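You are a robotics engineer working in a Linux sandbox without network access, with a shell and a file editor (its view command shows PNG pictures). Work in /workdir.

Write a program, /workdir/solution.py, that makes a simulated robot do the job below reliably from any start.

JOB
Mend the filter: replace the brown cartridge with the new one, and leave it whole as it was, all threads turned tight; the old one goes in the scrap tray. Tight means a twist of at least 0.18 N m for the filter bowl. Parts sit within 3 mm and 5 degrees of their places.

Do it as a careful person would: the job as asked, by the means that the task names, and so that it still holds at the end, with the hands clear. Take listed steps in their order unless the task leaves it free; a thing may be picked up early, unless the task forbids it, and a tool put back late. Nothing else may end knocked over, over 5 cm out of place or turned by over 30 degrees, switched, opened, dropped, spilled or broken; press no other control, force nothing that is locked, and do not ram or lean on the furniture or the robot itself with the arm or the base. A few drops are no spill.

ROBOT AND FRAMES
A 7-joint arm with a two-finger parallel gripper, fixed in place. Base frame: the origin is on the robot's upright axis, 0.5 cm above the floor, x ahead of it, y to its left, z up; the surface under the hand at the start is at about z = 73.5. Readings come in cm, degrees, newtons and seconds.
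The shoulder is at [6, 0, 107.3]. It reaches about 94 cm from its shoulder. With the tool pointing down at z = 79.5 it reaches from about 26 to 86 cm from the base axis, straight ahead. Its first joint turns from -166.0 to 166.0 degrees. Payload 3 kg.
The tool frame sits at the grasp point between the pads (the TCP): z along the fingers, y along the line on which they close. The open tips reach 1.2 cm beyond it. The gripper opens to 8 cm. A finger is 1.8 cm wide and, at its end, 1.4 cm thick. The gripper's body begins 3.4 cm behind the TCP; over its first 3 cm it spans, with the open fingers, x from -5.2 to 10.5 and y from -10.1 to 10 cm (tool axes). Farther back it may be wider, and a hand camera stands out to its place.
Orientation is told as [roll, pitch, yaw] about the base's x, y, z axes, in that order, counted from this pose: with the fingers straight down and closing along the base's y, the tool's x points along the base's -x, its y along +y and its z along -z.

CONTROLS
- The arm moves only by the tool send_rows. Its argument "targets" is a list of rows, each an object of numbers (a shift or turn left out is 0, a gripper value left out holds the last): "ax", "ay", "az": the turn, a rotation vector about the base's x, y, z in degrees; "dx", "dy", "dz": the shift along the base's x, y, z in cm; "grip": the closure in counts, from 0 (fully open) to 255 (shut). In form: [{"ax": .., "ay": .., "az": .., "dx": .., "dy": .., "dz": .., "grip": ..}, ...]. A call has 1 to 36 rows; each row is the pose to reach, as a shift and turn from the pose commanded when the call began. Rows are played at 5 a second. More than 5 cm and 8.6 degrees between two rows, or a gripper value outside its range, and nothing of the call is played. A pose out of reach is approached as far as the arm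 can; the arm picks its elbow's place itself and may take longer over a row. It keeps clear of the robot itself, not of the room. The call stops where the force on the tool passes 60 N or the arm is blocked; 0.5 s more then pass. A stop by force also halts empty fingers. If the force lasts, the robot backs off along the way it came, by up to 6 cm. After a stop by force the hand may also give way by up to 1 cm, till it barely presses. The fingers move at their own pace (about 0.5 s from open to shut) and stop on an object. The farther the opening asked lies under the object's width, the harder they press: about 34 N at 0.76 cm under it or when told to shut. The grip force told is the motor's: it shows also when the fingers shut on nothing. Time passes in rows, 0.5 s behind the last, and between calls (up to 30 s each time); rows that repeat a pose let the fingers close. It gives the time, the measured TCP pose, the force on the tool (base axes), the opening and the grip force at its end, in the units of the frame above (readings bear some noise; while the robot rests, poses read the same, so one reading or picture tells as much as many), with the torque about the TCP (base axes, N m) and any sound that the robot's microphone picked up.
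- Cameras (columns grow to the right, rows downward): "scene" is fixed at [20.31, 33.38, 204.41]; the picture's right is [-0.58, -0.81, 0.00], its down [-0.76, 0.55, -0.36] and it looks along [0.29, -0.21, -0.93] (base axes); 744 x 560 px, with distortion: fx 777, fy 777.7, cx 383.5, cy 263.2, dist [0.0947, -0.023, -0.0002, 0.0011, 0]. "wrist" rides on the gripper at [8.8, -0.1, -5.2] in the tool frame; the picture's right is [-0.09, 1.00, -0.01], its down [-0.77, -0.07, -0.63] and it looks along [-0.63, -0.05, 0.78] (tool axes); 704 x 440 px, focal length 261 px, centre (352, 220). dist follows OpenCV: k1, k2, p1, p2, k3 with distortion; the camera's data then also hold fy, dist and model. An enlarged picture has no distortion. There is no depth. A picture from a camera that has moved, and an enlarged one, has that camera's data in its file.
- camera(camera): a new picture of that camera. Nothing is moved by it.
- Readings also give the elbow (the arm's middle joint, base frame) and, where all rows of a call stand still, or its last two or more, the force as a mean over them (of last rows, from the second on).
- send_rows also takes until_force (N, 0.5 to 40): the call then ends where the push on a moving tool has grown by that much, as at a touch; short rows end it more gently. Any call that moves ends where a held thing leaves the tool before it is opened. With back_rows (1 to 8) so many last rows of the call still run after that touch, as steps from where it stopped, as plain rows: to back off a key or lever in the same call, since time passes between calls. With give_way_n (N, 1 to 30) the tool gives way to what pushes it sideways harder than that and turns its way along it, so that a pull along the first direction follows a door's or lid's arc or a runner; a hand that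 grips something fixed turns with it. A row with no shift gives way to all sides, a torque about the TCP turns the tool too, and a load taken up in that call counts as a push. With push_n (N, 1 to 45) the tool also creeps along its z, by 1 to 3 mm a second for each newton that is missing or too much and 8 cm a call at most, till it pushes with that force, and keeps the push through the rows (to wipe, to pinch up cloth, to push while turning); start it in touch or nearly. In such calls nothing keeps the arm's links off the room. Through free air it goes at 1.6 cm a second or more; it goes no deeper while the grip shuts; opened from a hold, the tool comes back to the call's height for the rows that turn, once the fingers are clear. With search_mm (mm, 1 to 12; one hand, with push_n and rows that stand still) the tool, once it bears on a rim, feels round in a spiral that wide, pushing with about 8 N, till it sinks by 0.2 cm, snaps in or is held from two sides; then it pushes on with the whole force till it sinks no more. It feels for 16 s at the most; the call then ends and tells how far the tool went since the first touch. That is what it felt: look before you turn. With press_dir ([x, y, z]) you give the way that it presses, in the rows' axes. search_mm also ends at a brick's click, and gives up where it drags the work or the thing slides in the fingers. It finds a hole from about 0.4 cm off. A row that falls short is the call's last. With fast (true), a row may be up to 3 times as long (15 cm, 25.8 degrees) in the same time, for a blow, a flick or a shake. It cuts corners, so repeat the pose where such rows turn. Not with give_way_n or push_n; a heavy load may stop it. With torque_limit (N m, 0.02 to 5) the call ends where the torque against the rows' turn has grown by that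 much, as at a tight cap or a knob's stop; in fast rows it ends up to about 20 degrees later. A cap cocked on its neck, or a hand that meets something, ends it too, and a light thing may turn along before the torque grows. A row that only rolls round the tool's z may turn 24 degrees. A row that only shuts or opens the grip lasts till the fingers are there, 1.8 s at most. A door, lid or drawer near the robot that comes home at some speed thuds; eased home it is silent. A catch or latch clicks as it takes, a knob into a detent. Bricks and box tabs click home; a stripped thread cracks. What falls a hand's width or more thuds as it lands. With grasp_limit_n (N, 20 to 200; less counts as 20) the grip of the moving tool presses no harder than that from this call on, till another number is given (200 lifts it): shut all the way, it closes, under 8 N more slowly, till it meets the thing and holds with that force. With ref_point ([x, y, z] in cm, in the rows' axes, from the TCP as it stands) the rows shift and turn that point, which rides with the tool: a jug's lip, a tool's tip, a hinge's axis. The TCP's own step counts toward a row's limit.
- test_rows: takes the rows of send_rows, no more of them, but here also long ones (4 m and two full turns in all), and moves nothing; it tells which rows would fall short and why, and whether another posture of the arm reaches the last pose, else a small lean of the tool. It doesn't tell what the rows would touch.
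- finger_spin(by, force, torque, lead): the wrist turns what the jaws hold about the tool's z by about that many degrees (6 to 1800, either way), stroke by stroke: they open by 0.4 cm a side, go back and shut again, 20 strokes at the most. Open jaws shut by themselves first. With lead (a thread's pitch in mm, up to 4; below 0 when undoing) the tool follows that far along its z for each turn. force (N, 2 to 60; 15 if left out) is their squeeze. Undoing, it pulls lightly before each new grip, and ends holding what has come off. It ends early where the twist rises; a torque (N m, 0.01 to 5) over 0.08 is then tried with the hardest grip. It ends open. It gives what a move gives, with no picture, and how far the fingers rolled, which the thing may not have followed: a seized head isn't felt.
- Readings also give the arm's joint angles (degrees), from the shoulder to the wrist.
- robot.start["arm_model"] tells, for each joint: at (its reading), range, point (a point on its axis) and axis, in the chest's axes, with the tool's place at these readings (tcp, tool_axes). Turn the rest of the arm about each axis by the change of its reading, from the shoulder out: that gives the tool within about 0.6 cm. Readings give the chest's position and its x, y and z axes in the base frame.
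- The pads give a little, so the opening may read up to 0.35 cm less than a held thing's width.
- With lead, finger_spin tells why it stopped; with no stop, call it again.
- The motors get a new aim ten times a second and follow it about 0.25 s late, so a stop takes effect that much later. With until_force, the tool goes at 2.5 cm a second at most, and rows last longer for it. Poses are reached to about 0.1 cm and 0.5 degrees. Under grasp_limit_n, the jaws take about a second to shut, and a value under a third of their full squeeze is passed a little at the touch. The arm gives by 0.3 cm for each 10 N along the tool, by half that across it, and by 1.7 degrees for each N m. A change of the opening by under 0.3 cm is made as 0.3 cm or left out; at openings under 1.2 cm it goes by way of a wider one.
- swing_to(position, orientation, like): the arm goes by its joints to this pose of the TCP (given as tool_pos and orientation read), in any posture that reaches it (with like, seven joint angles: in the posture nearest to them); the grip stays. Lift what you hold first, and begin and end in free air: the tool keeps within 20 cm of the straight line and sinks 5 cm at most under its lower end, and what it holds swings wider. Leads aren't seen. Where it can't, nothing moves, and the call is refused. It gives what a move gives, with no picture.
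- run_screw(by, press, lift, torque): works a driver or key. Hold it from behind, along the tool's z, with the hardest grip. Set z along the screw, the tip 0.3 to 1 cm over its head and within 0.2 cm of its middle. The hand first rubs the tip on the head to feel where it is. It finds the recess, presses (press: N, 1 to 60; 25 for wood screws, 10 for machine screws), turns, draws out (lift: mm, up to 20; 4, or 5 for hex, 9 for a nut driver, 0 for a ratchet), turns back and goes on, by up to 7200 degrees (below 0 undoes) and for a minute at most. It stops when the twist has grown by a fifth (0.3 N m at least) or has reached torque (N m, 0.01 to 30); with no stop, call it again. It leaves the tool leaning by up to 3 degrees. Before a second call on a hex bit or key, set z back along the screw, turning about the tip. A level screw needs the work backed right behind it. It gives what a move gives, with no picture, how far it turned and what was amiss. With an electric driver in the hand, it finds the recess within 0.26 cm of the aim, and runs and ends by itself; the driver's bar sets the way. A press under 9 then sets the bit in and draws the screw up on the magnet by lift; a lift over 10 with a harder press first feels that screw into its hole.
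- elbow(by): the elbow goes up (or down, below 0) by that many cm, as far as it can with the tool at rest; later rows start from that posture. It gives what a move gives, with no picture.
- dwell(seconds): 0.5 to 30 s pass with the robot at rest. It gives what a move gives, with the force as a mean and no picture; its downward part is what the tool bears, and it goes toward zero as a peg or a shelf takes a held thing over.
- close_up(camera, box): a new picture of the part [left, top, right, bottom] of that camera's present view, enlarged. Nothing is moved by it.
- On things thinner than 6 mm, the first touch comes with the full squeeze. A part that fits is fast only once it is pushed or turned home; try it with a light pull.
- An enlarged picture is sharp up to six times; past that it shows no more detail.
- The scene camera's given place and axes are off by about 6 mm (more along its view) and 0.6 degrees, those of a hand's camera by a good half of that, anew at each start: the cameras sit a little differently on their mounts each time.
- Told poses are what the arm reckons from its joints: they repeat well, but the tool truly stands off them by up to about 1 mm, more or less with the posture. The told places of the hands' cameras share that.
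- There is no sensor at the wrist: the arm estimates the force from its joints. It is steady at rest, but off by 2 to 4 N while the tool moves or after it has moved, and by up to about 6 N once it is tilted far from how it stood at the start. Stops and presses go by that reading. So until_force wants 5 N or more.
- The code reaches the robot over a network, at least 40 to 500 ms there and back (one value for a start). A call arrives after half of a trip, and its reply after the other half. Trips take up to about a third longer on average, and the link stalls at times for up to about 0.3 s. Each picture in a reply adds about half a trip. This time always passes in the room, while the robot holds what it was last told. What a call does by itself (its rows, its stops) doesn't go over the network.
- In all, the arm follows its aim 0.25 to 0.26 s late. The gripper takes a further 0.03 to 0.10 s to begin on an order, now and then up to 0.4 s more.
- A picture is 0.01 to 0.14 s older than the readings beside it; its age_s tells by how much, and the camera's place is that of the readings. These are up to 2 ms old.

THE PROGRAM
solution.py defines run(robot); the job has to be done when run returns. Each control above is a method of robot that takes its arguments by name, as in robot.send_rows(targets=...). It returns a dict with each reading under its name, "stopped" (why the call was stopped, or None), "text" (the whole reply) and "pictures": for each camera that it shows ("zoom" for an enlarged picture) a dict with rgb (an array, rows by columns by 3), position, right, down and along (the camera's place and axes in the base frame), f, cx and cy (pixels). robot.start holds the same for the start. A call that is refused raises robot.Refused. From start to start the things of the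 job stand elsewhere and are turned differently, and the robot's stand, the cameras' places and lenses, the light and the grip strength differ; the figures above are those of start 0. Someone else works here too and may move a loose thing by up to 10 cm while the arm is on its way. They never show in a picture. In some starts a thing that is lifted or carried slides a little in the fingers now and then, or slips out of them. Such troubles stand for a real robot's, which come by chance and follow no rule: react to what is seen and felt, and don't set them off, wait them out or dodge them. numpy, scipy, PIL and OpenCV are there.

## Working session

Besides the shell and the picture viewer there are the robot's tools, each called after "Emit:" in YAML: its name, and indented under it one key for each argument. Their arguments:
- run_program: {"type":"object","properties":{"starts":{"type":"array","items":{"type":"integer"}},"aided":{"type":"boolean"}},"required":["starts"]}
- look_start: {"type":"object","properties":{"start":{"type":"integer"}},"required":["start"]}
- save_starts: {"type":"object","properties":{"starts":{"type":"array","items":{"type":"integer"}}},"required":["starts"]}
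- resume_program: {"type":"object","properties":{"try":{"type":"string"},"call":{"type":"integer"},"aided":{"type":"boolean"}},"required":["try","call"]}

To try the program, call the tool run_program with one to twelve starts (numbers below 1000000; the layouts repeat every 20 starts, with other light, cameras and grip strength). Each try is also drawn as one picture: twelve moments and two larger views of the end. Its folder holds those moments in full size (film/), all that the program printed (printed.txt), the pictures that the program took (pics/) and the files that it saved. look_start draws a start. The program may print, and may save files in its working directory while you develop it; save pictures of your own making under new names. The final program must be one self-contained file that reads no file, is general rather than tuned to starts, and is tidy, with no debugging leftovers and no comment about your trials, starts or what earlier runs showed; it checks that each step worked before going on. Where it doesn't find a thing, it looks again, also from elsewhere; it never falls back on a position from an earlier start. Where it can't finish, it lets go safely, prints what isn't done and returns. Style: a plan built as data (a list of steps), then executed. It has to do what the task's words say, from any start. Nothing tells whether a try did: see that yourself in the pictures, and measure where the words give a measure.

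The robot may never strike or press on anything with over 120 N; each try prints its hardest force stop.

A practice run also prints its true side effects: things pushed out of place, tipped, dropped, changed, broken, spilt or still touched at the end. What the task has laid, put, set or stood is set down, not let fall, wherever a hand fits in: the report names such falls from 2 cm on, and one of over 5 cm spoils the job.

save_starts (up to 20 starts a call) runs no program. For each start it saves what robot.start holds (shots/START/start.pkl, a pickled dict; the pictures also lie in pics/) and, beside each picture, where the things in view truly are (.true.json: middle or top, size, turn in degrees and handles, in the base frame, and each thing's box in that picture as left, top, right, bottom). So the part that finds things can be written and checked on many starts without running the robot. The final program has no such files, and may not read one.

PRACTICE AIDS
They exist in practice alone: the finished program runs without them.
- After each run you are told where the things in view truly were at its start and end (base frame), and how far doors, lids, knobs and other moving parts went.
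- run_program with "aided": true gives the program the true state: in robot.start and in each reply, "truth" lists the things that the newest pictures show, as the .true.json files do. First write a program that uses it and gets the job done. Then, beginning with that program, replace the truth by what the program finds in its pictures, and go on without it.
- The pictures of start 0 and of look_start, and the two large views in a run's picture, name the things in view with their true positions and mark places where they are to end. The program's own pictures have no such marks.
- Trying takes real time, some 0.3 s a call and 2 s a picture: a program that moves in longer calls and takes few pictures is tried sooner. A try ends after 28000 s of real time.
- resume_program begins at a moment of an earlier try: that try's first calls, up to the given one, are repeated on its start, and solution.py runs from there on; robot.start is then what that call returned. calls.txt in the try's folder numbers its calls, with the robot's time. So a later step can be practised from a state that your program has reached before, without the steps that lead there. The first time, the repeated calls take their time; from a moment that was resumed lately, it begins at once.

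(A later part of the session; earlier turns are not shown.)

```bash
cd /workdir; cat > solution.py <<'EOF'
import numpy as np, pickle
from PIL import Image
from scipy.spatial.transform import Rotation as Rot
def run(robot):
    s=robot.start
    print(s.keys()); print(s['truth'])
    print([a for a in dir(robot) if not a.startswith('_')])
    r=robot.close_up(camera='scene',box=[400,90,720,430]); print(r['text'], {k:(v if k!='rgb' else v.shape) for k,v in r['pictures']['zoom'].items()}); print(r.get('truth'))
    r=robot.close_up(camera='scene',box=[325,280,475,430]); print(r['text'], {k:(v if k!='rgb' else v.shape) for k,v in r['pictures']['zoom'].items()})
    r=robot.close_up(camera='scene',box=[440,130,560,220])
    r=robot.close_up(camera='scene',box=[560,230,700,335])
    r=robot.send_rows(targets=[{'dz':1}]); print(r['text'], r.keys(), r['pictures'].keys())
    r=robot.test_rows(targets=[{'dx':80}]); print(r['text'], r.keys())
    r=robot.dwell(seconds=0.5); print(r['text'], r.keys())
    r=robot.camera(camera='wrist'); print(r['text'], r.keys())
EOF
```

```text
(no output)
```

Emit:
run_program:
  starts: [11]
  aided: true

```text
start 11: the program ran to its end; ended at 6 s after 8 calls; force stops 0; side effects: none; picture: runs/002_start11/film.png
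truly, at the start (base frame, cm): new cartridge middle [76.9, 25.5, 77.6], turned 123.0 degrees; cartridge cover middle [64.5, 37.2, 86.3], turned -45.0 degrees; filter bowl middle [64.5, 37.2, 84.0], turned -45.0 degrees; brown cartridge middle [64.5, 37.2, 81.8], turned -45.0 degrees; scrap tray top [45.2, 54.4, 74.0], turned -41.0 degrees; scrap tray middle [45.2, 54.4, 75.3], turned -41.0 degrees
truly, at the end (base frame, cm): new cartridge middle [76.9, 25.5, 77.6], turned 123.0 degrees; cartridge cover middle [64.5, 37.2, 86.3], turned -45.0 degrees; filter bowl middle [64.5, 37.2, 84.0], turned -45.0 degrees; brown cartridge middle [64.5, 37.2, 81.8], turned -45.0 degrees; scrap tray top [45.2, 54.4, 74.0], turned -41.0 degrees; scrap tray middle [45.2, 54.4, 75.3], turned -41.0 degrees
tilt': 0, 'foot_top_z': [73.6, 81.6]}, {'name': 'cartridge cover', 'centre': [64.5, 37.2, 86.3], 'size': [4.8, 4.8, 2.7], 'yaw': -45.0, 'tilt': 0, 'foot_top_z': [85.0, 87.6]}, {'name': 'filter bowl', 'centre': [64.5, 37.2, 84.0], 'size': [6.1, 6.1, 12.3], 'yaw': -45.0, 'tilt': 0, 'foot_top_z': [77.9, 90.2]}, {'name': 'brown cartridge', 'centre': [64.5, 37.2, 81.8], 'size': [4.1, 4.1, 8.0], 'yaw': -45.0, 'tilt': 0, 'foot_top_z': [77.8, 85.8]}, {'name': 'scrap tray', 'top': [45.2, 54.4, 74.0], 'size': [14.8, 10.7], 'yaw': -41.0}, {'name': 'scrap tray', 'centre': [45.2, 54.4, 75.3], 'size': [15.8, 11.6, 3.5], 'yaw': -41.0, 'tilt': 0, 'foot_top_z': [73.6, 77.1]}]
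3.78 times; it has an f, cx and cy of its own {'position': array([ 85.53, -17.91, 141.67]), 'right': array([0.8914, 0.4531, 0.    ]), 'down': array([ 0.2824, -0.5556, -0.782 ]), 'along': array([-0.3544,  0.6971, -0.6232]), 'f': 2512.4, 'cx': 203.6, 'cy': -6.4, 'age_s': 0.045, 'rgb': (564, 744, 3)}
time_s: 3.1
tool_pos: [20.98, 50.98, 109.96]
orientation: [0.0, 0.0, 0.0]
ft_force: [0.0, -1.6, 0.4]
torque: [0.15, -0.07, 0.05]
gripper_width: 7.99
grip_force: 0.0
joint angles: [72.7, -4.0, 1.0, 118.9, 0.1, 65.1, 73.5]
elbow: [7.7, 5.8, 139.42]
joints allow a turn about the tool's z of: [40.0, -280.0]
chest position: [0.01, -0.0, 107.3]
chest axes: [[1.0, 0.0, 0.0], [0.0, 1.0, 0.0], [0.0, 0.0, 1.0]] dict_keys(['stopped', 'text', 'time_s', 'tool_pos', 'orientation', 'ft_force', 'torque', 'gripper_width', 'grip_force', 'joint angles', 'elbow', "joints allow a turn about the tool's z of", 'chest position', 'chest axes', 'truth', 'pictures']) dict_keys([])
would fall short: row 1 (row 1: the arm is stretched; short by 37.4 cm and 0.0 degrees; no clear posture reaches the last pose from here) dict_keys(['stopped', 'text', 'would fall short', 'truth', 'pictures'])
time_s: 4.8
tool_pos: [20.97, 50.98, 109.98]
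orientation: [0.0, 0.0, 0.0]
ft_force: [0.1, -1.5, 0.4]
mean force: [-0.03, -1.56, 0.44]
torque: [0.14, -0.05, 0.06]
gripper_width: 7.99
grip_force: 0.1
joint angles: [72.7, -4.0, 1.0, 118.9, 0.1, 65.1, 73.6]
elbow: [7.7, 5.8, 139.42]
chest position: [0.01, -0.0, 107.3]
chest axes: [[1.0, 0.0, 0.0], [0.0, 1.0, 0.0], [0.0, 0.0, 1.0]] dict_keys(['stopped', 'text', 'time_s', 'tool_pos', 'orientation', 'ft_force', 'mean force', 'torque', 'gripper_width', 'grip_force', 'joint angles', 'elbow', 'chest position', 'chest axes', 'truth', 'pictures'])
taken dict_keys(['stopped', 'text', 'taken', 'truth', 'pictures'])
```

```bash
cd /workdir; ls runs runs/002_start11 runs/002_start11/pics; cut -c1-400 runs/002_start11/printed.txt | head -8; cat runs/002_start11/calls.txt; python3 -c "
from PIL import Image
import glob
fs=sorted(glob.glob('runs/002_start11/pics/*zoom*.png'))
W=Image.new('RGB',(1488,1400))
for i,f in enumerate(fs):
    im=Image.open(f);print(im.size);W.paste(im,((i%2)*744,(i//2)*760))
W.save('pics/t.png')"
```

```text
runs:
002_start11

runs/002_start11:
calls.txt
film
film.png
pics
printed.txt
solution.py

runs/002_start11/pics:
000_scene.json
000_scene.png
000_wrist.json
000_wrist.png
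001_zoom.json
001_zoom.png
002_zoom.json
002_zoom.png
003_zoom.json
003_zoom.png
004_zoom.json
004_zoom.png
008_wrist.json
008_wrist.png
dict_keys(['stopped', 'text', 'time_s', 'tool_pos', 'orientation', 'ft_force', 'torque', 'gripper_width', 'grip_force', 'joint angles', 'elbow', 'chest position', 'chest axes', 'truth', 'pictures', 'arm_model'])
[{'name': 'new cartridge', 'centre': [76.9, 25.5, 77.6], 'size': [4.1, 4.1, 8.0], 'yaw': 123.0, 'tilt': 0, 'foot_top_z': [73.6, 81.6]}, {'name': 'cartridge cover', 'centre': [64.5, 37.2, 86.3], 'size': [4.8, 4.8, 2.7], 'yaw': -45.0, 'tilt': 0, 'foot_top_z': [85.0, 87.6]}, {'name': 'filter bowl', 'centre': [64.5, 37.2, 84.0], 'size': [6.1, 6.1, 12.3], 'yaw': -45.0, 'tilt': 0, 'foot_top_z': [77.9, 9
['Refused', 'start']
1.67 times; it has an f, cx and cy of its own {'position': array([ 85.53, -17.91, 141.67]), 'right': array([0.8914, 0.4531, 0.    ]), 'down': array([ 0.2824, -0.5556, -0.782 ]), 'along': array([-0.3544,  0.6971, -0.6232]), 'f': 1110.0, 'cx': 102.2, 'cy': 312.2, 'age_s': 0.032, 'rgb': (564, 744, 3)}
[{'name': 'new cartridge', 'centre': [76.9, 25.5, 77.6], 'size': [4.1, 4.1, 8.0], 'yaw': 123.0, 'tilt': 0, 'foot_top_z': [73.6, 81.6]}, {'name': 'cartridge cover', 'centre': [64.5, 37.2, 86.3], 'size': [4.8, 4.8, 2.7], 'yaw': -45.0, 'tilt': 0, 'foot_top_z': [85.0, 87.6]}, {'name': 'filter bowl', 'centre': [64.5, 37.2, 84.0], 'size': [6.1, 6.1, 12.3], 'yaw': -45.0, 'tilt': 0, 'foot_top_z': [77.9, 9
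3.78 times; it has an f, cx and cy of its own {'position': array([ 85.53, -17.91, 141.67]), 'right': array([0.8914, 0.4531, 0.    ]), 'down': array([ 0.2824, -0.5556, -0.782 ]), 'along': array([-0.3544,  0.6971, -0.6232]), 'f': 2512.4, 'cx': 203.6, 'cy': -6.4, 'age_s': 0.045, 'rgb': (564, 744, 3)}
time_s: 3.1
tool_pos: [20.98, 50.98, 109.96]
1 0.2 s close_up
2 0.7 s close_up
3 1.2 s close_up
4 1.7 s close_up
5 3.1 s send_rows
6 3.5 s test_rows
7 4.8 s dwell
8 5.2 s camera
(744, 564)
(744, 564)
(744, 564)
(744, 564)
```

View /workdir/pics/t.png

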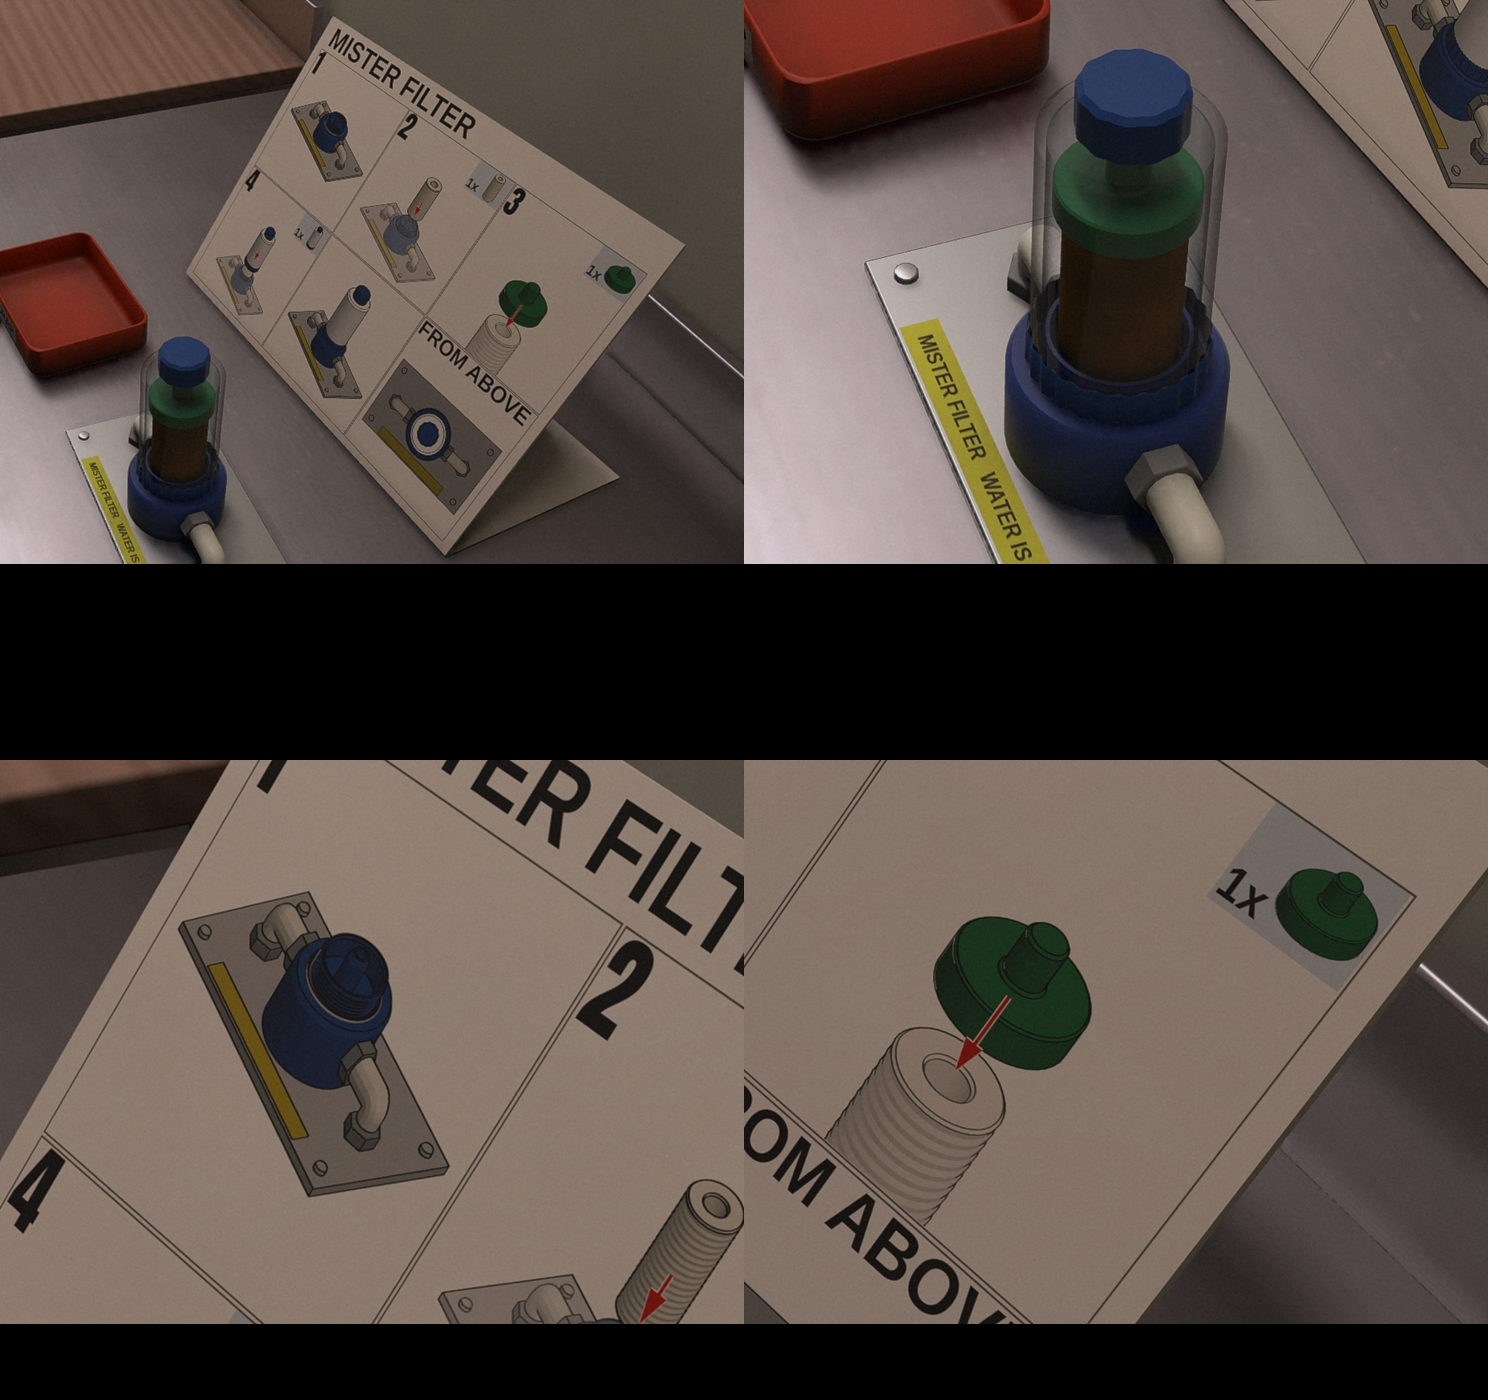

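Emit:
save_starts:
  starts: [20,21,22,23,24,25,26,27,28,29,30,31,32,33,34,35,36,37,38,39]

```text
shots/20: start.pkl, pics/000_scene.true.json, pics/000_wrist.true.json
shots/21: start.pkl, pics/000_scene.true.json, pics/000_wrist.true.json
shots/22: start.pkl, pics/000_scene.true.json, pics/000_wrist.true.json
shots/23: start.pkl, pics/000_scene.true.json, pics/000_wrist.true.json
shots/24: start.pkl, pics/000_scene.true.json, pics/000_wrist.true.json
shots/25: start.pkl, pics/000_scene.true.json, pics/000_wrist.true.json
shots/26: start.pkl, pics/000_scene.true.json, pics/000_wrist.true.json
shots/27: start.pkl, pics/000_scene.true.json, pics/000_wrist.true.json
shots/28: start.pkl, pics/000_scene.true.json, pics/000_wrist.true.json
shots/29: start.pkl, pics/000_scene.true.json, pics/000_wrist.true.json
shots/30: start.pkl, pics/000_scene.true.json, pics/000_wrist.true.json
shots/31: start.pkl, pics/000_scene.true.json, pics/000_wrist.true.json
shots/32: start.pkl, pics/000_scene.true.json, pics/000_wrist.true.json
shots/33: start.pkl, pics/000_scene.true.json, pics/000_wrist.true.json
shots/34: start.pkl, pics/000_scene.true.json, pics/000_wrist.true.json
shots/35: start.pkl, pics/000_scene.true.json, pics/000_wrist.true.json
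shots/36: start.pkl, pics/000_scene.true.json, pics/000_wrist.true.json
shots/37: start.pkl, pics/000_scene.true.json, pics/000_wrist.true.json
shots/38: start.pkl, pics/000_scene.true.json, pics/000_wrist.true.json
shots/39: start.pkl, pics/000_scene.true.json, pics/000_wrist.true.json
```

```bash
cd /workdir; python3 -c "
import json,pickle,numpy as np
for i in range(20):
  for j in (i,i+20):
    d=pickle.load(open(f'shots/{j}/start.pkl','rb'))
    T={}
    for c in ('scene','wrist'):
      for t in json.load(open(f'shots/{j}/pics/000_{c}.true.json'))['things']: T[t['name']]=t
    n=T['new cartridge'];b=T['filter bowl']
    print(j,d['tool_pos'],n['centre'],n['size'][2],n['tilt'],b['centre'],round(np.hypot(n['centre'][0]-6,n['centre'][1]),1),[ (k,v['centre'],v['size'],v['yaw']) for k,v in T.items() if k=='leaflet'])
"
```

```text
0 [40.77, -17.55, 113.91] [70.5, -9.7, 77.0] 7.0 0 [64.8, 6.4, 82.6] 65.2 []
20 [53.77, -13.95, 111.21] [70.5, -9.7, 77.0] 7.0 0 [64.8, 6.4, 82.6] 65.2 []
1 [38.45, -8.93, 112.94] [49.5, -44.3, 78.1] 7.5 0 [58.4, -24.1, 84.2] 62.1 []
21 [39.57, -11.3, 114.45] [49.5, -44.3, 78.1] 7.5 0 [58.4, -24.1, 84.2] 62.1 []
2 [18.93, 33.56, 109.12] [67.5, 19.5, 78.2] 7.0 0 [60.3, 43.8, 83.9] 64.5 []
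22 [18.94, 47.65, 109.92] [67.5, 19.5, 78.2] 7.0 0 [60.3, 43.8, 83.9] 64.5 []
3 [47.15, -5.91, 109.14] [82.5, 7.2, 77.9] 8.0 0 [74.5, 24.0, 84.4] 76.8 []
23 [50.67, 3.77, 115.85] [82.5, 7.2, 77.9] 8.0 0 [74.5, 24.0, 84.4] 76.8 []
4 [40.06, 25.67, 117.02] [74.0, 31.4, 77.7] 7.6 0 [62.8, 30.8, 83.8] 74.9 []
24 [48.12, 1.05, 108.48] [74.0, 31.4, 77.7] 7.6 0 [62.8, 30.8, 83.8] 74.9 []
5 [30.96, 29.72, 114.79] [78.7, 23.2, 77.1] 7.5 0 [60.6, 36.7, 83.2] 76.3 []
25 [38.06, 27.68, 110.79] [78.7, 23.2, 77.1] 7.5 0 [60.6, 36.7, 83.2] 76.3 []
6 [18.91, 35.19, 112.21] [77.7, 6.2, 77.1] 6.9 0 [75.8, 27.3, 82.8] 72.0 []
26 [21.37, 40.24, 110.71] [77.7, 6.2, 77.1] 6.9 0 [75.8, 27.3, 82.8] 72.0 []
7 [44.36, 28.32, 114.18] [74.3, -1.4, 78.1] 7.1 0 [62.6, -3.6, 83.9] 68.3 []
27 [51.14, 1.57, 107.29] [74.3, -1.3, 78.1] 7.1 0 [62.6, -3.6, 83.9] 68.3 []
8 [42.38, 19.91, 114.46] [78.6, 26.2, 77.5] 7.8 0 [66.5, 39.4, 83.8] 77.2 []
28 [17.08, 48.51, 112.91] [78.6, 26.2, 77.5] 7.8 0 [66.5, 39.4, 83.8] 77.2 []
9 [10.74, 43.5, 108.08] [59.8, 27.1, 77.5] 7.3 0 [53.2, 42.0, 83.5] 60.2 []
29 [42.06, 15.72, 108.21] [59.8, 27.1, 77.5] 7.3 0 [53.2, 42.0, 83.5] 60.2 []
10 [50.4, 2.31, 116.6] [47.3, -48.2, 78.0] 7.0 0 [55.4, -30.3, 83.6] 63.5 []
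30 [36.4, -16.1, 112.0] [47.3, -48.2, 78.0] 7.0 0 [55.5, -30.3, 83.6] 63.5 []
11 [20.99, 50.99, 109.02] [76.9, 25.5, 77.6] 8.0 0 [64.5, 37.2, 84.0] 75.3 []
31 [44.05, 16.27, 111.85] [76.9, 25.5, 77.6] 8.0 0 [64.5, 37.2, 84.0] 75.3 []
12 [8.23, 48.62, 107.77] [69.9, 39.2, 77.2] 7.7 0 [54.7, 54.2, 83.5] 75.0 []
32 [34.59, 42.97, 107.4] [69.9, 39.2, 77.2] 7.7 0 [54.7, 54.2, 83.5] 75.0 []
13 [38.25, -7.44, 109.73] [53.9, -40.4, 78.0] 7.6 0 [63.8, -12.6, 84.2] 62.7 []
33 [45.11, -19.45, 117.63] [53.9, -40.4, 78.0] 7.6 0 [63.8, -12.6, 84.2] 62.7 []
14 [38.75, 17.44, 106.39] [64.7, 14.8, 76.6] 7.0 0 [72.1, 28.0, 82.3] 60.5 []
34 [38.65, 20.0, 114.85] [64.7, 14.8, 76.6] 7.0 0 [72.1, 28.0, 82.3] 60.5 []
15 [13.12, 36.42, 112.47] [76.1, 41.3, 77.1] 7.6 0 [70.9, 34.0, 83.3] 81.4 []
35 [38.83, 13.29, 109.28] [76.1, 41.3, 77.1] 7.6 0 [70.9, 34.0, 83.3] 81.4 []
16 [38.45, 40.68, 105.24] [63.1, 32.5, 77.4] 7.3 0 [53.3, 49.9, 83.4] 65.7 [('leaflet', [69.8, 58.9, 87.1], [42.3, 19.4, 26.7], -32.0)]
36 [45.92, 25.45, 109.32] [63.1, 32.5, 77.4] 7.3 0 [53.3, 49.9, 83.4] 65.7 []
17 [31.15, 46.5, 111.11] [75.5, 36.0, 78.0] 8.0 0 [54.5, 44.8, 84.5] 78.3 []
37 [35.95, 26.91, 108.22] [75.5, 36.0, 78.0] 8.0 0 [54.5, 44.8, 84.5] 78.3 []
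18 [-1.66, 44.87, 108.05] [23.1, 76.7, 77.5] 7.1 0 [24.3, 65.8, 83.3] 78.6 []
38 [7.51, 40.27, 117.01] [23.1, 76.7, 77.5] 7.1 0 [24.3, 65.8, 83.3] 78.6 []
19 [34.53, -29.86, 113.22] [20.7, -77.1, 78.0] 7.1 0 [27.7, -63.4, 83.8] 78.5 []
39 [-12.64, -36.6, 108.88] [20.7, -77.1, 78.0] 7.1 0 [27.7, -63.4, 83.8] 78.5 []
```

```bash
mkdir -p /workdir/dev; cd /workdir; cat > dev/lib0.py <<'EOF'
import numpy as np, pickle, cv2
from scipy.spatial.transform import Rotation as Rot
DOWN=np.diag([-1.,1.,-1.])
def rot_of(o): return Rot.from_euler('xyz',o,degrees=True)
class Arm:
    def __init__(s,robot):
        s.r=robot; s.last=robot.start; s.log=[]
    def take(s,r):
        if 'tool_pos' in r: s.last=r
        return r
    @property
    def p(s): return np.array(s.last['tool_pos'],float)
    @property
    def R(s): return rot_of(s.last['orientation'])
    @property
    def yaw(s): return s.last['orientation'][2]
    def brief(s,tag=''):
        r=s.last
        extra=[l for l in r['text'].split('\n') if not l.startswith(('time_s','tool_pos','orient','ft_force','torque:','gripper_w','grip_force','joint angles','elbow','chest','joints allow'))]
        print(tag,r['time_s'],r['tool_pos'],r['orientation'],'F',r['ft_force'],'T',r['torque'],'w',r['gripper_width'],r['grip_force'],r['stopped'],extra)
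    def go(s,p=None,yaw=None,R=None,step=4.,hold=0,grip=None,**kw):
        p=s.p if p is None else np.array(p,float)
        if R is None: R=rot_of([0,0,s.yaw if yaw is None else yaw])
        d=p-s.p; a=(R*s.R.inv()).as_rotvec(degrees=True)
        n=int(max(1,np.ceil(np.linalg.norm(d)/step),np.ceil(np.linalg.norm(a)/8.)))
        n=min(n,36-hold)
        rows=[dict(zip(('dx','dy','dz','ax','ay','az'),map(float,np.r_[d,a]*min(k,n)/n))) for k in range(1,n+1+hold)]
        if grip is not None: rows[0]['grip']=grip
        return s.take(s.r.send_rows(targets=rows,**kw))
    def grip(s,w,**kw):
        return s.take(s.r.send_rows(targets=[{'grip':int(round(255*(1-w/8)))}],**kw))
    def rel(s,d,n=1,**kw):
        return s.take(s.r.send_rows(targets=[dict(zip(('dx','dy','dz'),map(float,np.array(d)*k/n))) for k in range(1,n+1)],**kw))
    def zoom(s,cam,P,half):
        c=s.r.camera(camera=cam)['pictures'][cam]
        v=np.array(P)-c['position']; z=v@c['along']
        u=c['cx']+c['f']*(v@c['right'])/z; w=c['cy']+c['f']*(v@c['down'])/z; h=half*c['f']/z
        H,W=c['rgb'].shape[:2]
        return s.r.close_up(camera=cam,box=[int(max(0,u-h)),int(max(0,w-h)),int(min(W,u+h)),int(min(H,w+h))])
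def things(r):
    return {t['name']:t for t in r['truth'] if 'centre' in t or t['name'] not in [u['name'] for u in r['truth'] if 'centre' in u]}
EOF
cat > dev/e1.py <<'EOF'
def run(robot):
    A=Arm(robot); T=things(robot.start)
    b=T['filter bowl']; x,y,_=b['centre']; top=b['foot_top_z'][1]
    yaw=b['yaw']+90
    A.go([x,y,top+12],yaw); A.brief('above')
    A.zoom('wrist',[x,y,top-5],9)
    A.go([x,y,top+3],yaw); A.brief('above')
    A.zoom('wrist',[x,y,top-5],9)
    A.go([x,y,top+3],yaw); A.brief('above')
    A.go([x,y,top-0.5],yaw,step=1,until_force=8); A.brief('down')
    A.grip(0,grasp_limit_n=40); A.brief('grip')
    A.zoom('wrist',[x,y,top-2],5)
    A.zoom('scene',[x,y,top-4],10)
    for i in range(3):
        r=A.take(robot.finger_spin(by=-720,force=40,lead=-3,torque=1.0)); print(r['text']); print(r.keys())
        r=A.zoom('scene',[x,y,top-4],10); print(things(r).get('filter bowl'))
        if A.last['grip_force']>5: break
EOF
cat dev/lib0.py dev/e1.py > solution.py
```

```text
(no output)
```

Emit:
run_program:
  starts: [11]
  aided: true

```text
start 11: the program ran to its end; ended at 150 s after 22 calls; force stops 0; side effects: the hand isn't clear of fl bowl; picture: runs/004_start11/film.png
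truly, at the start (base frame, cm): new cartridge middle [76.9, 25.5, 77.6], turned 123.0 degrees; cartridge cover middle [64.5, 37.2, 86.3], turned -45.0 degrees; filter bowl middle [64.5, 37.2, 84.0], turned -45.0 degrees; brown cartridge middle [64.5, 37.2, 81.8], turned -45.0 degrees; scrap tray top [45.2, 54.4, 74.0], turned -41.0 degrees; scrap tray middle [45.2, 54.4, 75.3], turned -41.0 degrees
truly, at the end (base frame, cm): new cartridge middle [76.9, 25.5, 77.6], turned 123.0 degrees; cartridge cover middle [64.5, 37.2, 86.3], turned -45.0 degrees; filter bowl middle [64.5, 37.2, 85.0], turned 150.0 degrees; brown cartridge middle [64.5, 37.2, 81.8], turned -45.0 degrees; scrap tray top [45.2, 54.4, 74.0], turned -41.0 degrees; leaflet middle [74.5, 60.7, 86.0], turned -37.0 degrees; scrap tray middle [45.2, 54.4, 75.3], turned -41.0 degrees
5
tool_pos: [64.53, 37.24, 90.36]
orientation: [1.0, 0.4, -134.5]
ft_force: [-0.2, 0.1, 1.2]
mean force: [-0.28, 0.04, 1.1]
torque: [0.11, -0.09, 0.06]
gripper_width: 5.44
grip_force: 0.0
joint angles: [4.9, 41.1, 34.1, 91.6, -27.8, 55.2, -177.1]
elbow: [31.4, 6.81, 126.6]
chest position: [0.01, -0.0, 107.3]
chest axes: [[1.0, 0.0, 0.0], [0.0, 1.0, 0.0], [0.0, 0.0, 1.0]]
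fingers rolled: -720.0
strokes: 5
dict_keys(['stopped', 'text', 'time_s', 'tool_pos', 'orientation', 'ft_force', 'mean force', 'torque', 'gripper_width', 'grip_force', 'joint angles', 'elbow', 'chest position', 'chest axes', 'fingers rolled', 'strokes', 'truth', 'pictures'])
{'name': 'filter bowl', 'centre': [64.5, 37.2, 84.7], 'size': [6.1, 6.1, 12.3], 'yaw': -45.0, 'tilt': 0, 'foot_top_z': [78.5, 90.8]}
time_s: 134.8
tool_pos: [64.53, 37.2, 90.82]
orientation: [-0.7, -0.6, 89.8]
ft_force: [-1.1, -2.1, 1.0]
mean force: [-1.03, -1.88, 0.95]
torque: [0.29, -0.11, 0.1]
gripper_width: 5.44
grip_force: 0.2
joint angles: [18.7, 36.2, 16.4, 92.7, -12.1, 51.9, -50.4]
elbow: [28.98, 10.2, 128.1]
chest position: [0.01, -0.0, 107.3]
chest axes: [[1.0, 0.0, 0.0], [0.0, 1.0, 0.0], [0.0, 0.0, 1.0]]
fingers rolled: -571.0
strokes: 6
stopped: the twist at the wrist rose to the torque asked for
dict_keys(['stopped', 'text', 'time_s', 'tool_pos', 'orientation', 'ft_force', 'mean force', 'torque', 'gripper_width', 'grip_force', 'joint angles', 'elbow', 'chest position', 'chest axes', 'fingers rolled', 'strokes', 'truth', 'pictures'])
{'name': 'filter bowl', 'centre': [64.5, 37.2, 85.0], 'size': [6.1, 6.1, 12.3], 'yaw': 148.0, 'tilt': 0, 'foot_top_z': [78.9, 91.2]}
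time_s: 148.7
tool_pos: [64.54, 37.27, 90.85]
orientation: [-0.3, -0.4, 106.6]
ft_force: [-2.5, -2.2, 0.4]
mean force: [-2.44, -2.36, 0.32]
torque: [0.22, -0.19, 0.19]
gripper_width: 5.48
grip_force: 0.0
joint angles: [16.2, 37.0, 19.5, 92.0, -14.2, 53.1, -66.0]
elbow: [29.41, 9.7, 127.9]
chest position: [0.01, -0.0, 107.3]
chest axes: [[1.0, 0.0, 0.0], [0.0, 1.0, 0.0], [0.0, 0.0, 1.0]]
fingers rolled: -15.0
strokes: 2
stopped: the twist at the wrist rose to the torque asked for
dict_keys(['stopped', 'text', 'time_s', 'tool_pos', 'orientation', 'ft_force', 'mean force', 'torque', 'gripper_width', 'grip_force', 'joint angles', 'elbow', 'chest position', 'chest axes', 'fingers rolled', 'strokes', 'truth', 'pictures'])
{'name': 'filter bowl', 'centre': [64.5, 37.2, 85.0], 'size': [6.1, 6.1, 12.3], 'yaw': 150.0, 'tilt': 0, 'foot_top_z': [78.9, 91.2]}
```

```bash
cd /workdir; head -6 runs/004_start11/printed.txt; ls runs/004_start11/pics/*.png; cat > dev/sheet.py <<'EOF'
import sys,glob
from PIL import Image, ImageDraw
def sheet(fs,out='pics/t.png',cols=3,w=600):
    ims=[Image.open(f).convert('RGB') for f in fs]
    h=max(int(im.size[1]*w/im.size[0]) for im in ims)
    W=Image.new('RGB',(cols*w,h*((len(fs)+cols-1)//cols)))
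    for i,(f,im) in enumerate(zip(fs,ims)):
        im=im.resize((w,int(im.size[1]*w/im.size[0])),Image.LANCZOS); ImageDraw.Draw(im).text((4,4),f[-40:],fill=(255,255,0))
        W.paste(im,((i%cols)*w,(i//cols)*h))
    W.save(out)
if __name__=='__main__':
    sheet(sys.argv[3:],cols=int(sys.argv[1]),w=int(sys.argv[2]))
EOF
python3 dev/sheet.py 2 704 $(ls runs/004_start11/pics/*zoom.png | head -6)
```

```text
above 3.1 [64.45, 37.22, 102.22] [0.3, 0.1, 45.3] F [-0.5, -2.0, 1.5] T [0.23, -0.15, 0.22] w 7.99 0.2 None []
above 5.6 [64.57, 37.17, 93.12] [-0.4, -0.1, 44.6] F [-0.9, -1.5, 0.4] T [0.12, -0.26, 0.06] w 7.99 0.2 None []
above 7.9 [64.49, 37.15, 93.24] [0.0, -0.2, 45.0] F [-1.8, -0.3, -0.8] T [0.01, -0.12, 0.08] w 7.99 0.1 None []
down 10.2 [64.48, 37.23, 89.71] [0.2, 0.2, 45.1] F [-1.2, -2.6, 1.8] T [0.22, -0.16, 0.16] w 7.99 0.0 None []
grip 11.8 [64.51, 37.19, 89.73] [0.2, 0.2, 45.1] F [-0.4, -3.7, 1.8] T [0.17, -0.14, 0.24] w 3.55 40.9 None ['mean force: [-0.8, -3.02, 1.91]']
time_s: 66.5
runs/004_start11/pics/000_scene.png
runs/004_start11/pics/000_wrist.png
runs/004_start11/pics/002_wrist.png
runs/004_start11/pics/003_zoom.png
runs/004_start11/pics/006_wrist.png
runs/004_start11/pics/007_zoom.png
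runs/004_start11/pics/012_wrist.png
runs/004_start11/pics/013_zoom.png
runs/004_start11/pics/014_scene.png
runs/004_start11/pics/015_zoom.png
runs/004_start11/pics/018_scene.png
runs/004_start11/pics/019_zoom.png
runs/004_start11/pics/022_scene.png
runs/004_start11/pics/023_zoom.png
runs/004_start11/pics/026_scene.png
runs/004_start11/pics/027_zoom.png
```

View /workdir/pics/t.png

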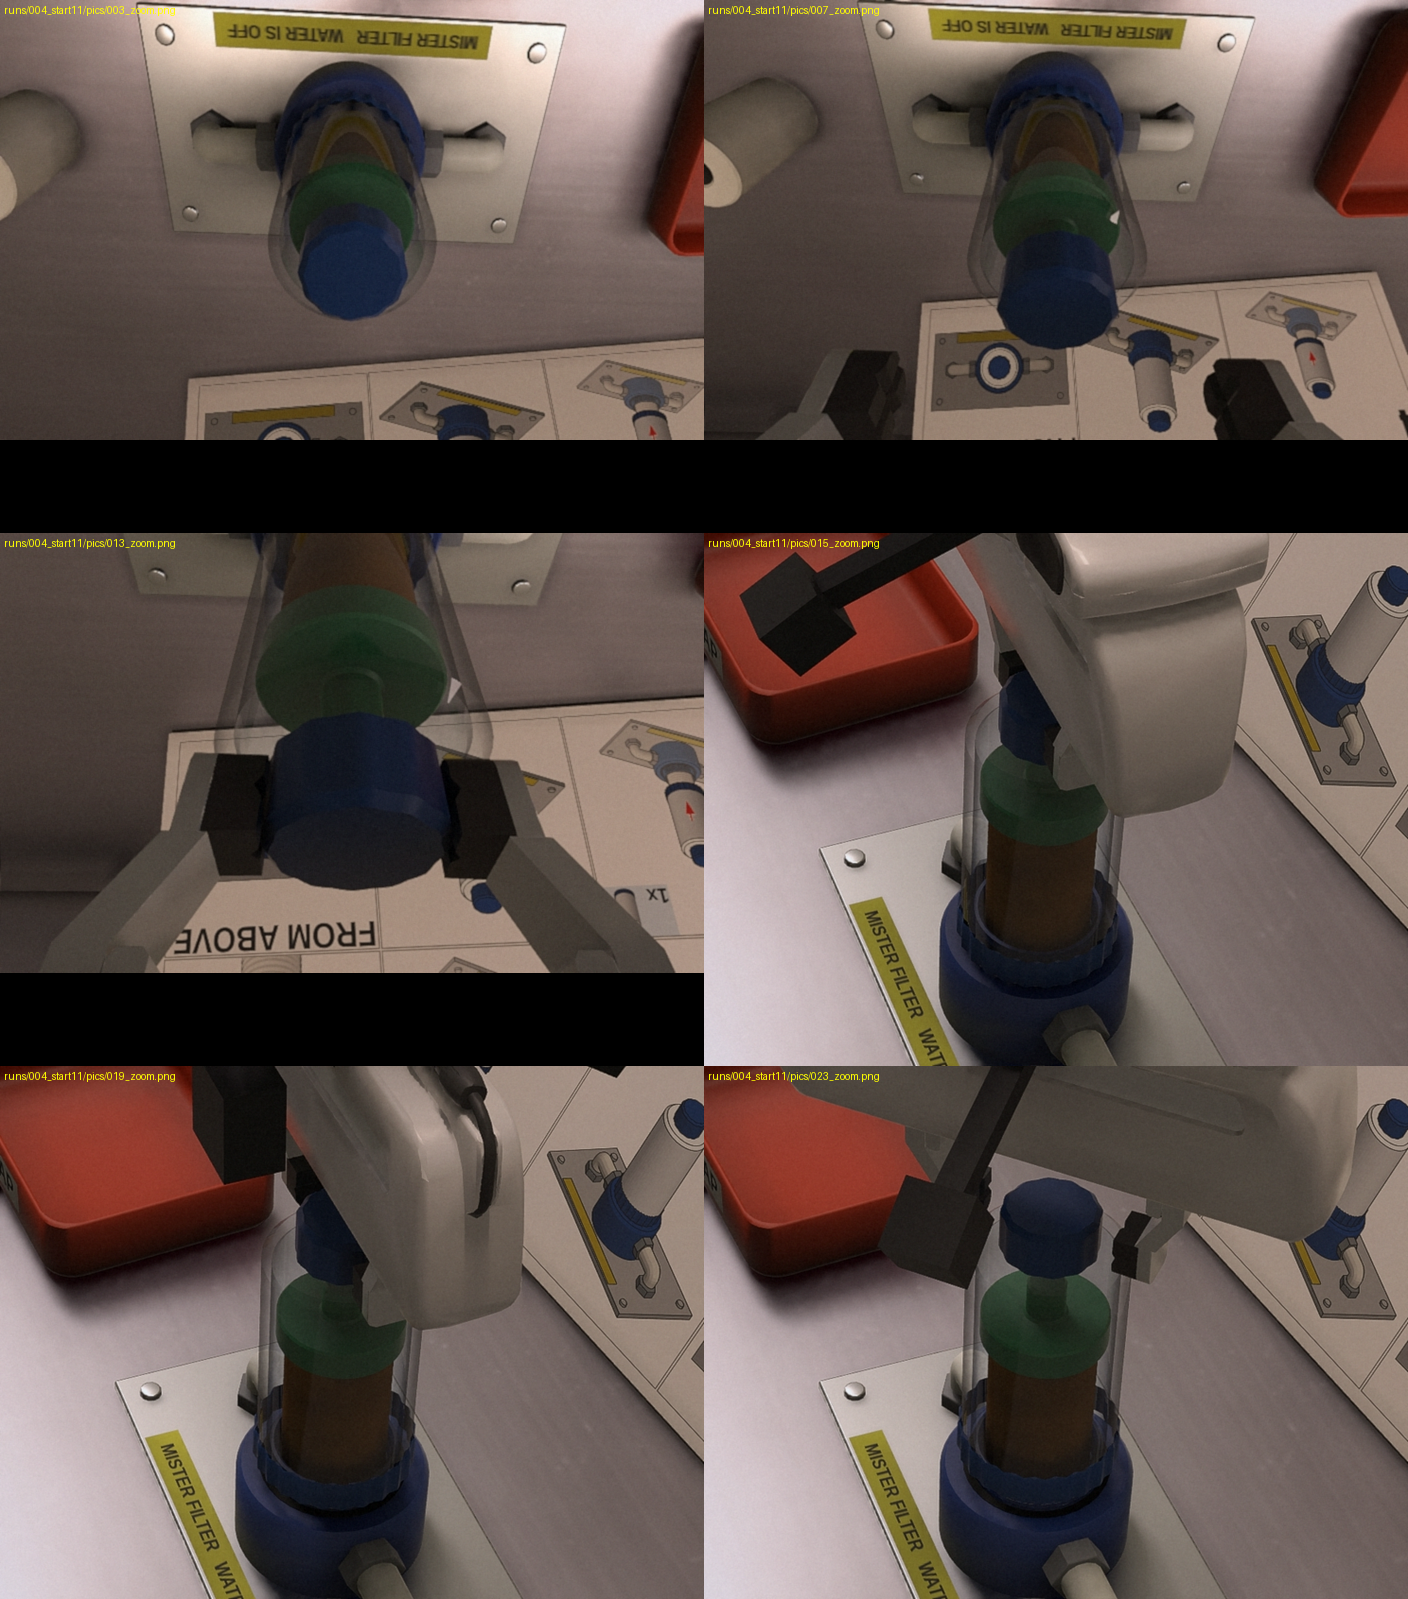

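```bash
cd /workdir; cat runs/004_start11/calls.txt; cat > dev/e2.py <<'EOF'
def run(robot):
    A=Arm(robot); A.brief('start')
    def tr():
        r=robot.close_up(camera='scene',box=[325,280,475,430]); print(things(r).get('filter bowl'))
    A.grip(0,grasp_limit_n=40); A.brief('grip')
    for i in range(3):
        A.rel([0,0,0.15],until_force=12); A.brief('up')
    tr()
    A.rel([0,0,-0.45],until_force=12); A.brief('dn')
    for i in range(5):
        A.take(robot.send_rows(targets=[{'az':5}],torque_limit=0.5)); A.brief('turn')
    tr()
    for i in range(5):
        A.rel([0,0,0.15],until_force=12); A.brief('up')
    tr()
EOF
cat dev/lib0.py dev/e2.py > solution.py
```

```text
1 3.1 s send_rows
2 3.5 s camera
3 4.0 s close_up
4 5.6 s send_rows
5 6.0 s camera
6 6.6 s close_up
7 7.9 s send_rows
8 10.2 s send_rows
9 11.8 s send_rows
10 12.3 s camera
11 12.9 s close_up
12 13.4 s camera
13 14.0 s close_up
14 66.5 s finger_spin
15 66.9 s camera
16 67.4 s close_up
17 134.8 s finger_spin
18 135.3 s camera
19 135.8 s close_up
20 148.7 s finger_spin
21 149.1 s camera
22 149.7 s close_up
```

Emit:
resume_program:
  try: "004_start11"
  call: 19
  aided: true

```text
start 11: the program ran to its end; ended at 155 s after 18 calls; force stops 0; side effects: fl bowl is still touched; picture: runs/005_start11/film.png
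truly, at the start (base frame, cm): new cartridge middle [76.9, 25.5, 77.6], turned 123.0 degrees; cartridge cover middle [64.5, 37.2, 86.3], turned -45.0 degrees; filter bowl middle [64.5, 37.2, 84.0], turned -45.0 degrees; brown cartridge middle [64.5, 37.2, 81.8], turned -45.0 degrees; scrap tray top [45.2, 54.4, 74.0], turned -41.0 degrees; scrap tray middle [45.2, 54.4, 75.3], turned -41.0 degrees
truly, at the end (base frame, cm): new cartridge middle [76.9, 25.5, 77.6], turned 123.0 degrees; cartridge cover middle [64.5, 37.2, 86.3], turned -45.0 degrees; filter bowl middle [64.5, 37.3, 85.8], turned 173.0 degrees; brown cartridge middle [64.5, 37.2, 81.8], turned -45.0 degrees; scrap tray top [45.2, 54.4, 74.0], turned -41.0 degrees; leaflet middle [74.5, 60.7, 86.0], turned -37.0 degrees; scrap tray middle [45.2, 54.4, 75.3], turned -41.0 degrees
start 135.8 [64.53, 37.21, 90.82] [-0.7, -0.6, 89.8] F [-1.2, -2.1, 0.9] T [0.28, -0.12, 0.11] w 5.44 0.2 None ['3.44 times; it has an f, cx and cy of its own']
grip 137.8 [64.54, 37.21, 90.82] [-0.7, -0.6, 89.8] F [-1.1, -2.0, 0.9] T [0.29, -0.11, 0.11] w 3.55 41.4 None ['mean force: [-1.06, -2.07, 0.92]']
up 138.8 [64.54, 37.21, 90.82] [-0.7, -0.6, 89.8] F [-0.9, -1.9, -1.3] T [0.31, -0.14, 0.12] w 3.55 40.7 None []
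up 140.1 [64.55, 37.19, 91.15] [-0.7, -0.6, 89.8] F [-1.5, -1.1, 1.3] T [0.07, -0.13, 0.1] w 3.55 41.3 None []
up 141.1 [64.53, 37.21, 91.28] [-0.7, -0.5, 89.8] F [-2.1, -1.4, 1.0] T [0.17, -0.26, 0.05] w 3.55 41.0 None []
{'name': 'filter bowl', 'centre': [64.5, 37.2, 85.5], 'size': [6.1, 6.1, 12.3], 'yaw': 148.0, 'tilt': 0, 'foot_top_z': [79.3, 91.6]}
dn 142.8 [64.52, 37.21, 90.82] [-0.7, -0.5, 89.8] F [-1.3, -0.8, 1.3] T [0.07, -0.11, 0.1] w 3.55 40.6 None []
turn 143.8 [64.51, 37.23, 90.82] [-0.7, -0.5, 94.7] F [-2.3, -1.6, -0.4] T [0.15, -0.15, 0.1] w 3.55 40.9 None []
turn 144.9 [64.53, 37.21, 90.81] [-0.7, -0.6, 99.8] F [-3.8, -1.4, -0.6] T [0.12, -0.41, -0.04] w 3.55 40.9 None []
turn 146.0 [64.5, 37.25, 90.82] [-0.7, -0.5, 104.7] F [-1.2, -1.3, 0.8] T [0.14, 0.0, 0.14] w 3.55 41.5 None []
turn 147.1 [64.54, 37.19, 90.82] [-0.7, -0.5, 109.7] F [-1.9, -0.3, -0.1] T [0.08, -0.21, 0.15] w 3.55 41.1 None []
turn 148.1 [64.51, 37.25, 90.82] [-0.7, -0.5, 114.7] F [-1.7, -0.1, 0.8] T [0.03, -0.18, 0.17] w 3.55 41.3 None []
{'name': 'filter bowl', 'centre': [64.5, 37.3, 85.0], 'size': [6.1, 6.1, 12.3], 'yaw': 173.0, 'tilt': 0, 'foot_top_z': [78.9, 91.2]}
up 149.8 [64.54, 37.23, 90.92] [-0.7, -0.5, 114.7] F [-2.1, -0.5, -0.4] T [0.11, -0.21, 0.09] w 3.55 40.5 None []
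up 150.8 [64.55, 37.24, 91.15] [-0.7, -0.5, 114.7] F [-1.3, -0.6, -0.8] T [0.12, -0.1, 0.14] w 3.55 40.7 None []
up 151.9 [64.54, 37.25, 91.25] [-0.7, -0.5, 114.7] F [-1.0, -0.4, -1.0] T [0.0, -0.06, 0.04] w 3.55 40.6 None []
up 153.0 [64.55, 37.22, 91.43] [-0.7, -0.5, 114.7] F [-0.6, -0.6, 0.5] T [0.03, -0.07, 0.12] w 3.55 40.7 None []
up 154.1 [64.53, 37.25, 91.57] [-0.7, -0.5, 114.7] F [-1.6, -0.9, 1.2] T [-0.03, -0.09, 0.0] w 3.55 41.1 None []
{'name': 'filter bowl', 'centre': [64.5, 37.3, 85.8], 'size': [6.1, 6.1, 12.3], 'yaw': 173.0, 'tilt': 0, 'foot_top_z': [79.6, 92.0]}
```

```bash
cd /workdir; cat > dev/e3.py <<'EOF'
def run(robot):
    A=Arm(robot); T=things(robot.start)
    b=T['filter bowl']; x,y,_=b['centre']; top=b['foot_top_z'][1]
    n=T['new cartridge']; tz=n['foot_top_z'][0]; s=(top-tz)/14.55
    yaw=b['yaw']+90; F=np.array([x,y]); fw=np.array([np.cos(np.radians(yaw)),np.sin(np.radians(yaw))]); lf=np.array([-fw[1],fw[0]])
    def tr(*names):
        r=robot.close_up(camera='scene',box=[325,280,475,430]); 
        for k in names: print('   ',things(r).get(k))
    A.go([x,y,top+12],yaw)
    A.go([x,y,top+3],yaw-60)
    A.go([x,y,top-0.5],yaw-60,step=1,grip=80); A.brief('down')
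    z=top-0.5
    A.grip(0,grasp_limit_n=60); A.brief('grip')
    for i in range(8):
        A.take(robot.send_rows(targets=[{'az':2,'dz':0.3*2/360}])); A.brief('turn')
    tr('filter bowl')
    for k in range(9):
        A.grip(5.5)
        d=np.array([x,y,z])-A.p; a=yaw-60-A.yaw; m=int(np.ceil(abs(a)/23))
        A.take(robot.send_rows(targets=[{'az':a*(i+1)/m} for i in range(m)])); A.brief('back')
        A.go([x,y,z],yaw-60); A.brief('fix')
        A.grip(0,grasp_limit_n=60); A.brief('grip')
        A.take(robot.send_rows(targets=[{'az':7.5*(i+1),'dz':0.3*7.5*(i+1)/360} for i in range(24)])); A.brief('turn')
        z+=0.15
        if k>=4:
            tr('filter bowl')
            z0=A.p[2]
            A.rel([0,0,0.4],n=2,until_force=8); A.brief('pull')
            if A.p[2]-z0>0.3 and A.last['ft_force'][2]>-4: break
    A.go([x,y,top+11*s],step=2); A.brief('lifted')
    A.go([x,y,top+11*s],yaw); A.brief('lifted')
    A.zoom('wrist',A.p-[0,0,8],12); tr('filter bowl','cartridge cover')
    P=F-22*fw+8*lf
    A.go([*P,top+11*s],yaw)
    A.go([*P,tz+10.8*s+0.5],yaw); A.brief('over')
    A.rel([0,0,-1.5],n=6,until_force=6); A.brief('set')
    A.grip(8); A.brief('open')
    A.go([*P,top+6],yaw)
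    A.zoom('wrist',[*P,tz+6],9)
    ct=T['cartridge cover']['foot_top_z'][1]
    A.go([x,y,top+6],yaw)
    A.zoom('wrist',[x,y,ct-3],7)
    A.go([x,y,ct+2],yaw)
    A.zoom('wrist',[x,y,ct-3],7); tr('cartridge cover')
    A.go([x,y,ct-1.3*s],yaw,step=1,until_force=8); A.brief('down')
    A.grip(0,grasp_limit_n=25); A.brief('grip')
    A.zoom('wrist',[x,y,ct-1],5); tr('cartridge cover')
    for i in range(4):
        A.rel([0,0,0.3]); A.brief('up')
    A.rel([0,0,3]); A.brief('up')
    A.zoom('wrist',[x,y,ct],7); tr('cartridge cover','brown cartridge')
    Q=F-18*fw-12*lf
    A.go([*Q,A.p[2]],yaw)
    A.go([*Q,tz+1.05*s+1],yaw); A.brief('over')
    A.rel([0,0,-1.5],n=6,until_force=6); A.brief('set')
    A.grip(8); A.brief('open')
    A.go([*Q,tz+8],yaw)
    r=A.zoom('wrist',[*Q,tz+1],5); print(things(r).get('cartridge cover'))
    ot=T['brown cartridge']['foot_top_z'][1]
    A.go([*Q,ot+5],yaw)
    A.go([x,y,ot+5],yaw)
    A.zoom('wrist',[x,y,ot-3],7); tr('brown cartridge')
    A.go([x,y,ot-1.2],yaw,step=1,until_force=8); A.brief('down')
    A.grip(0,grasp_limit_n=25); A.brief('grip')
    for i in range(6):
        A.rel([0,0,0.3]); A.brief('up')
    A.rel([0,0,4]); A.brief('up')
    A.zoom('wrist',[x,y,ot-3],9); tr('brown cartridge')
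    tt=[t for t in robot.start['truth'] if 'top' in t][0]['top']
    A.go([*tt[:2],A.p[2]],yaw)
    A.go([*tt[:2],tt[2]+7*s-1.2+1],yaw); A.brief('over')
    A.rel([0,0,-1.5],n=6,until_force=6); A.brief('set')
    A.grip(8); A.brief('open')
    A.go([*tt[:2],ot+3],yaw)
    r=A.zoom('wrist',tt,12); print(things(r).get('brown cartridge'))
    A.go([x,y,ot+3],yaw)
    A.zoom('wrist',[x,y,tz+4],5); tr()
    A.go([*(F+7*fw),ot+3],yaw)
    A.zoom('wrist',[x,y,tz+4],5)
    A.go([x,y,tz+9],yaw)
    A.zoom('wrist',[x,y,tz+4],5)
    A.go([x,y,ot+3],yaw)
EOF
cat dev/lib0.py dev/e3.py > solution.py
```

```text
(no output)
```

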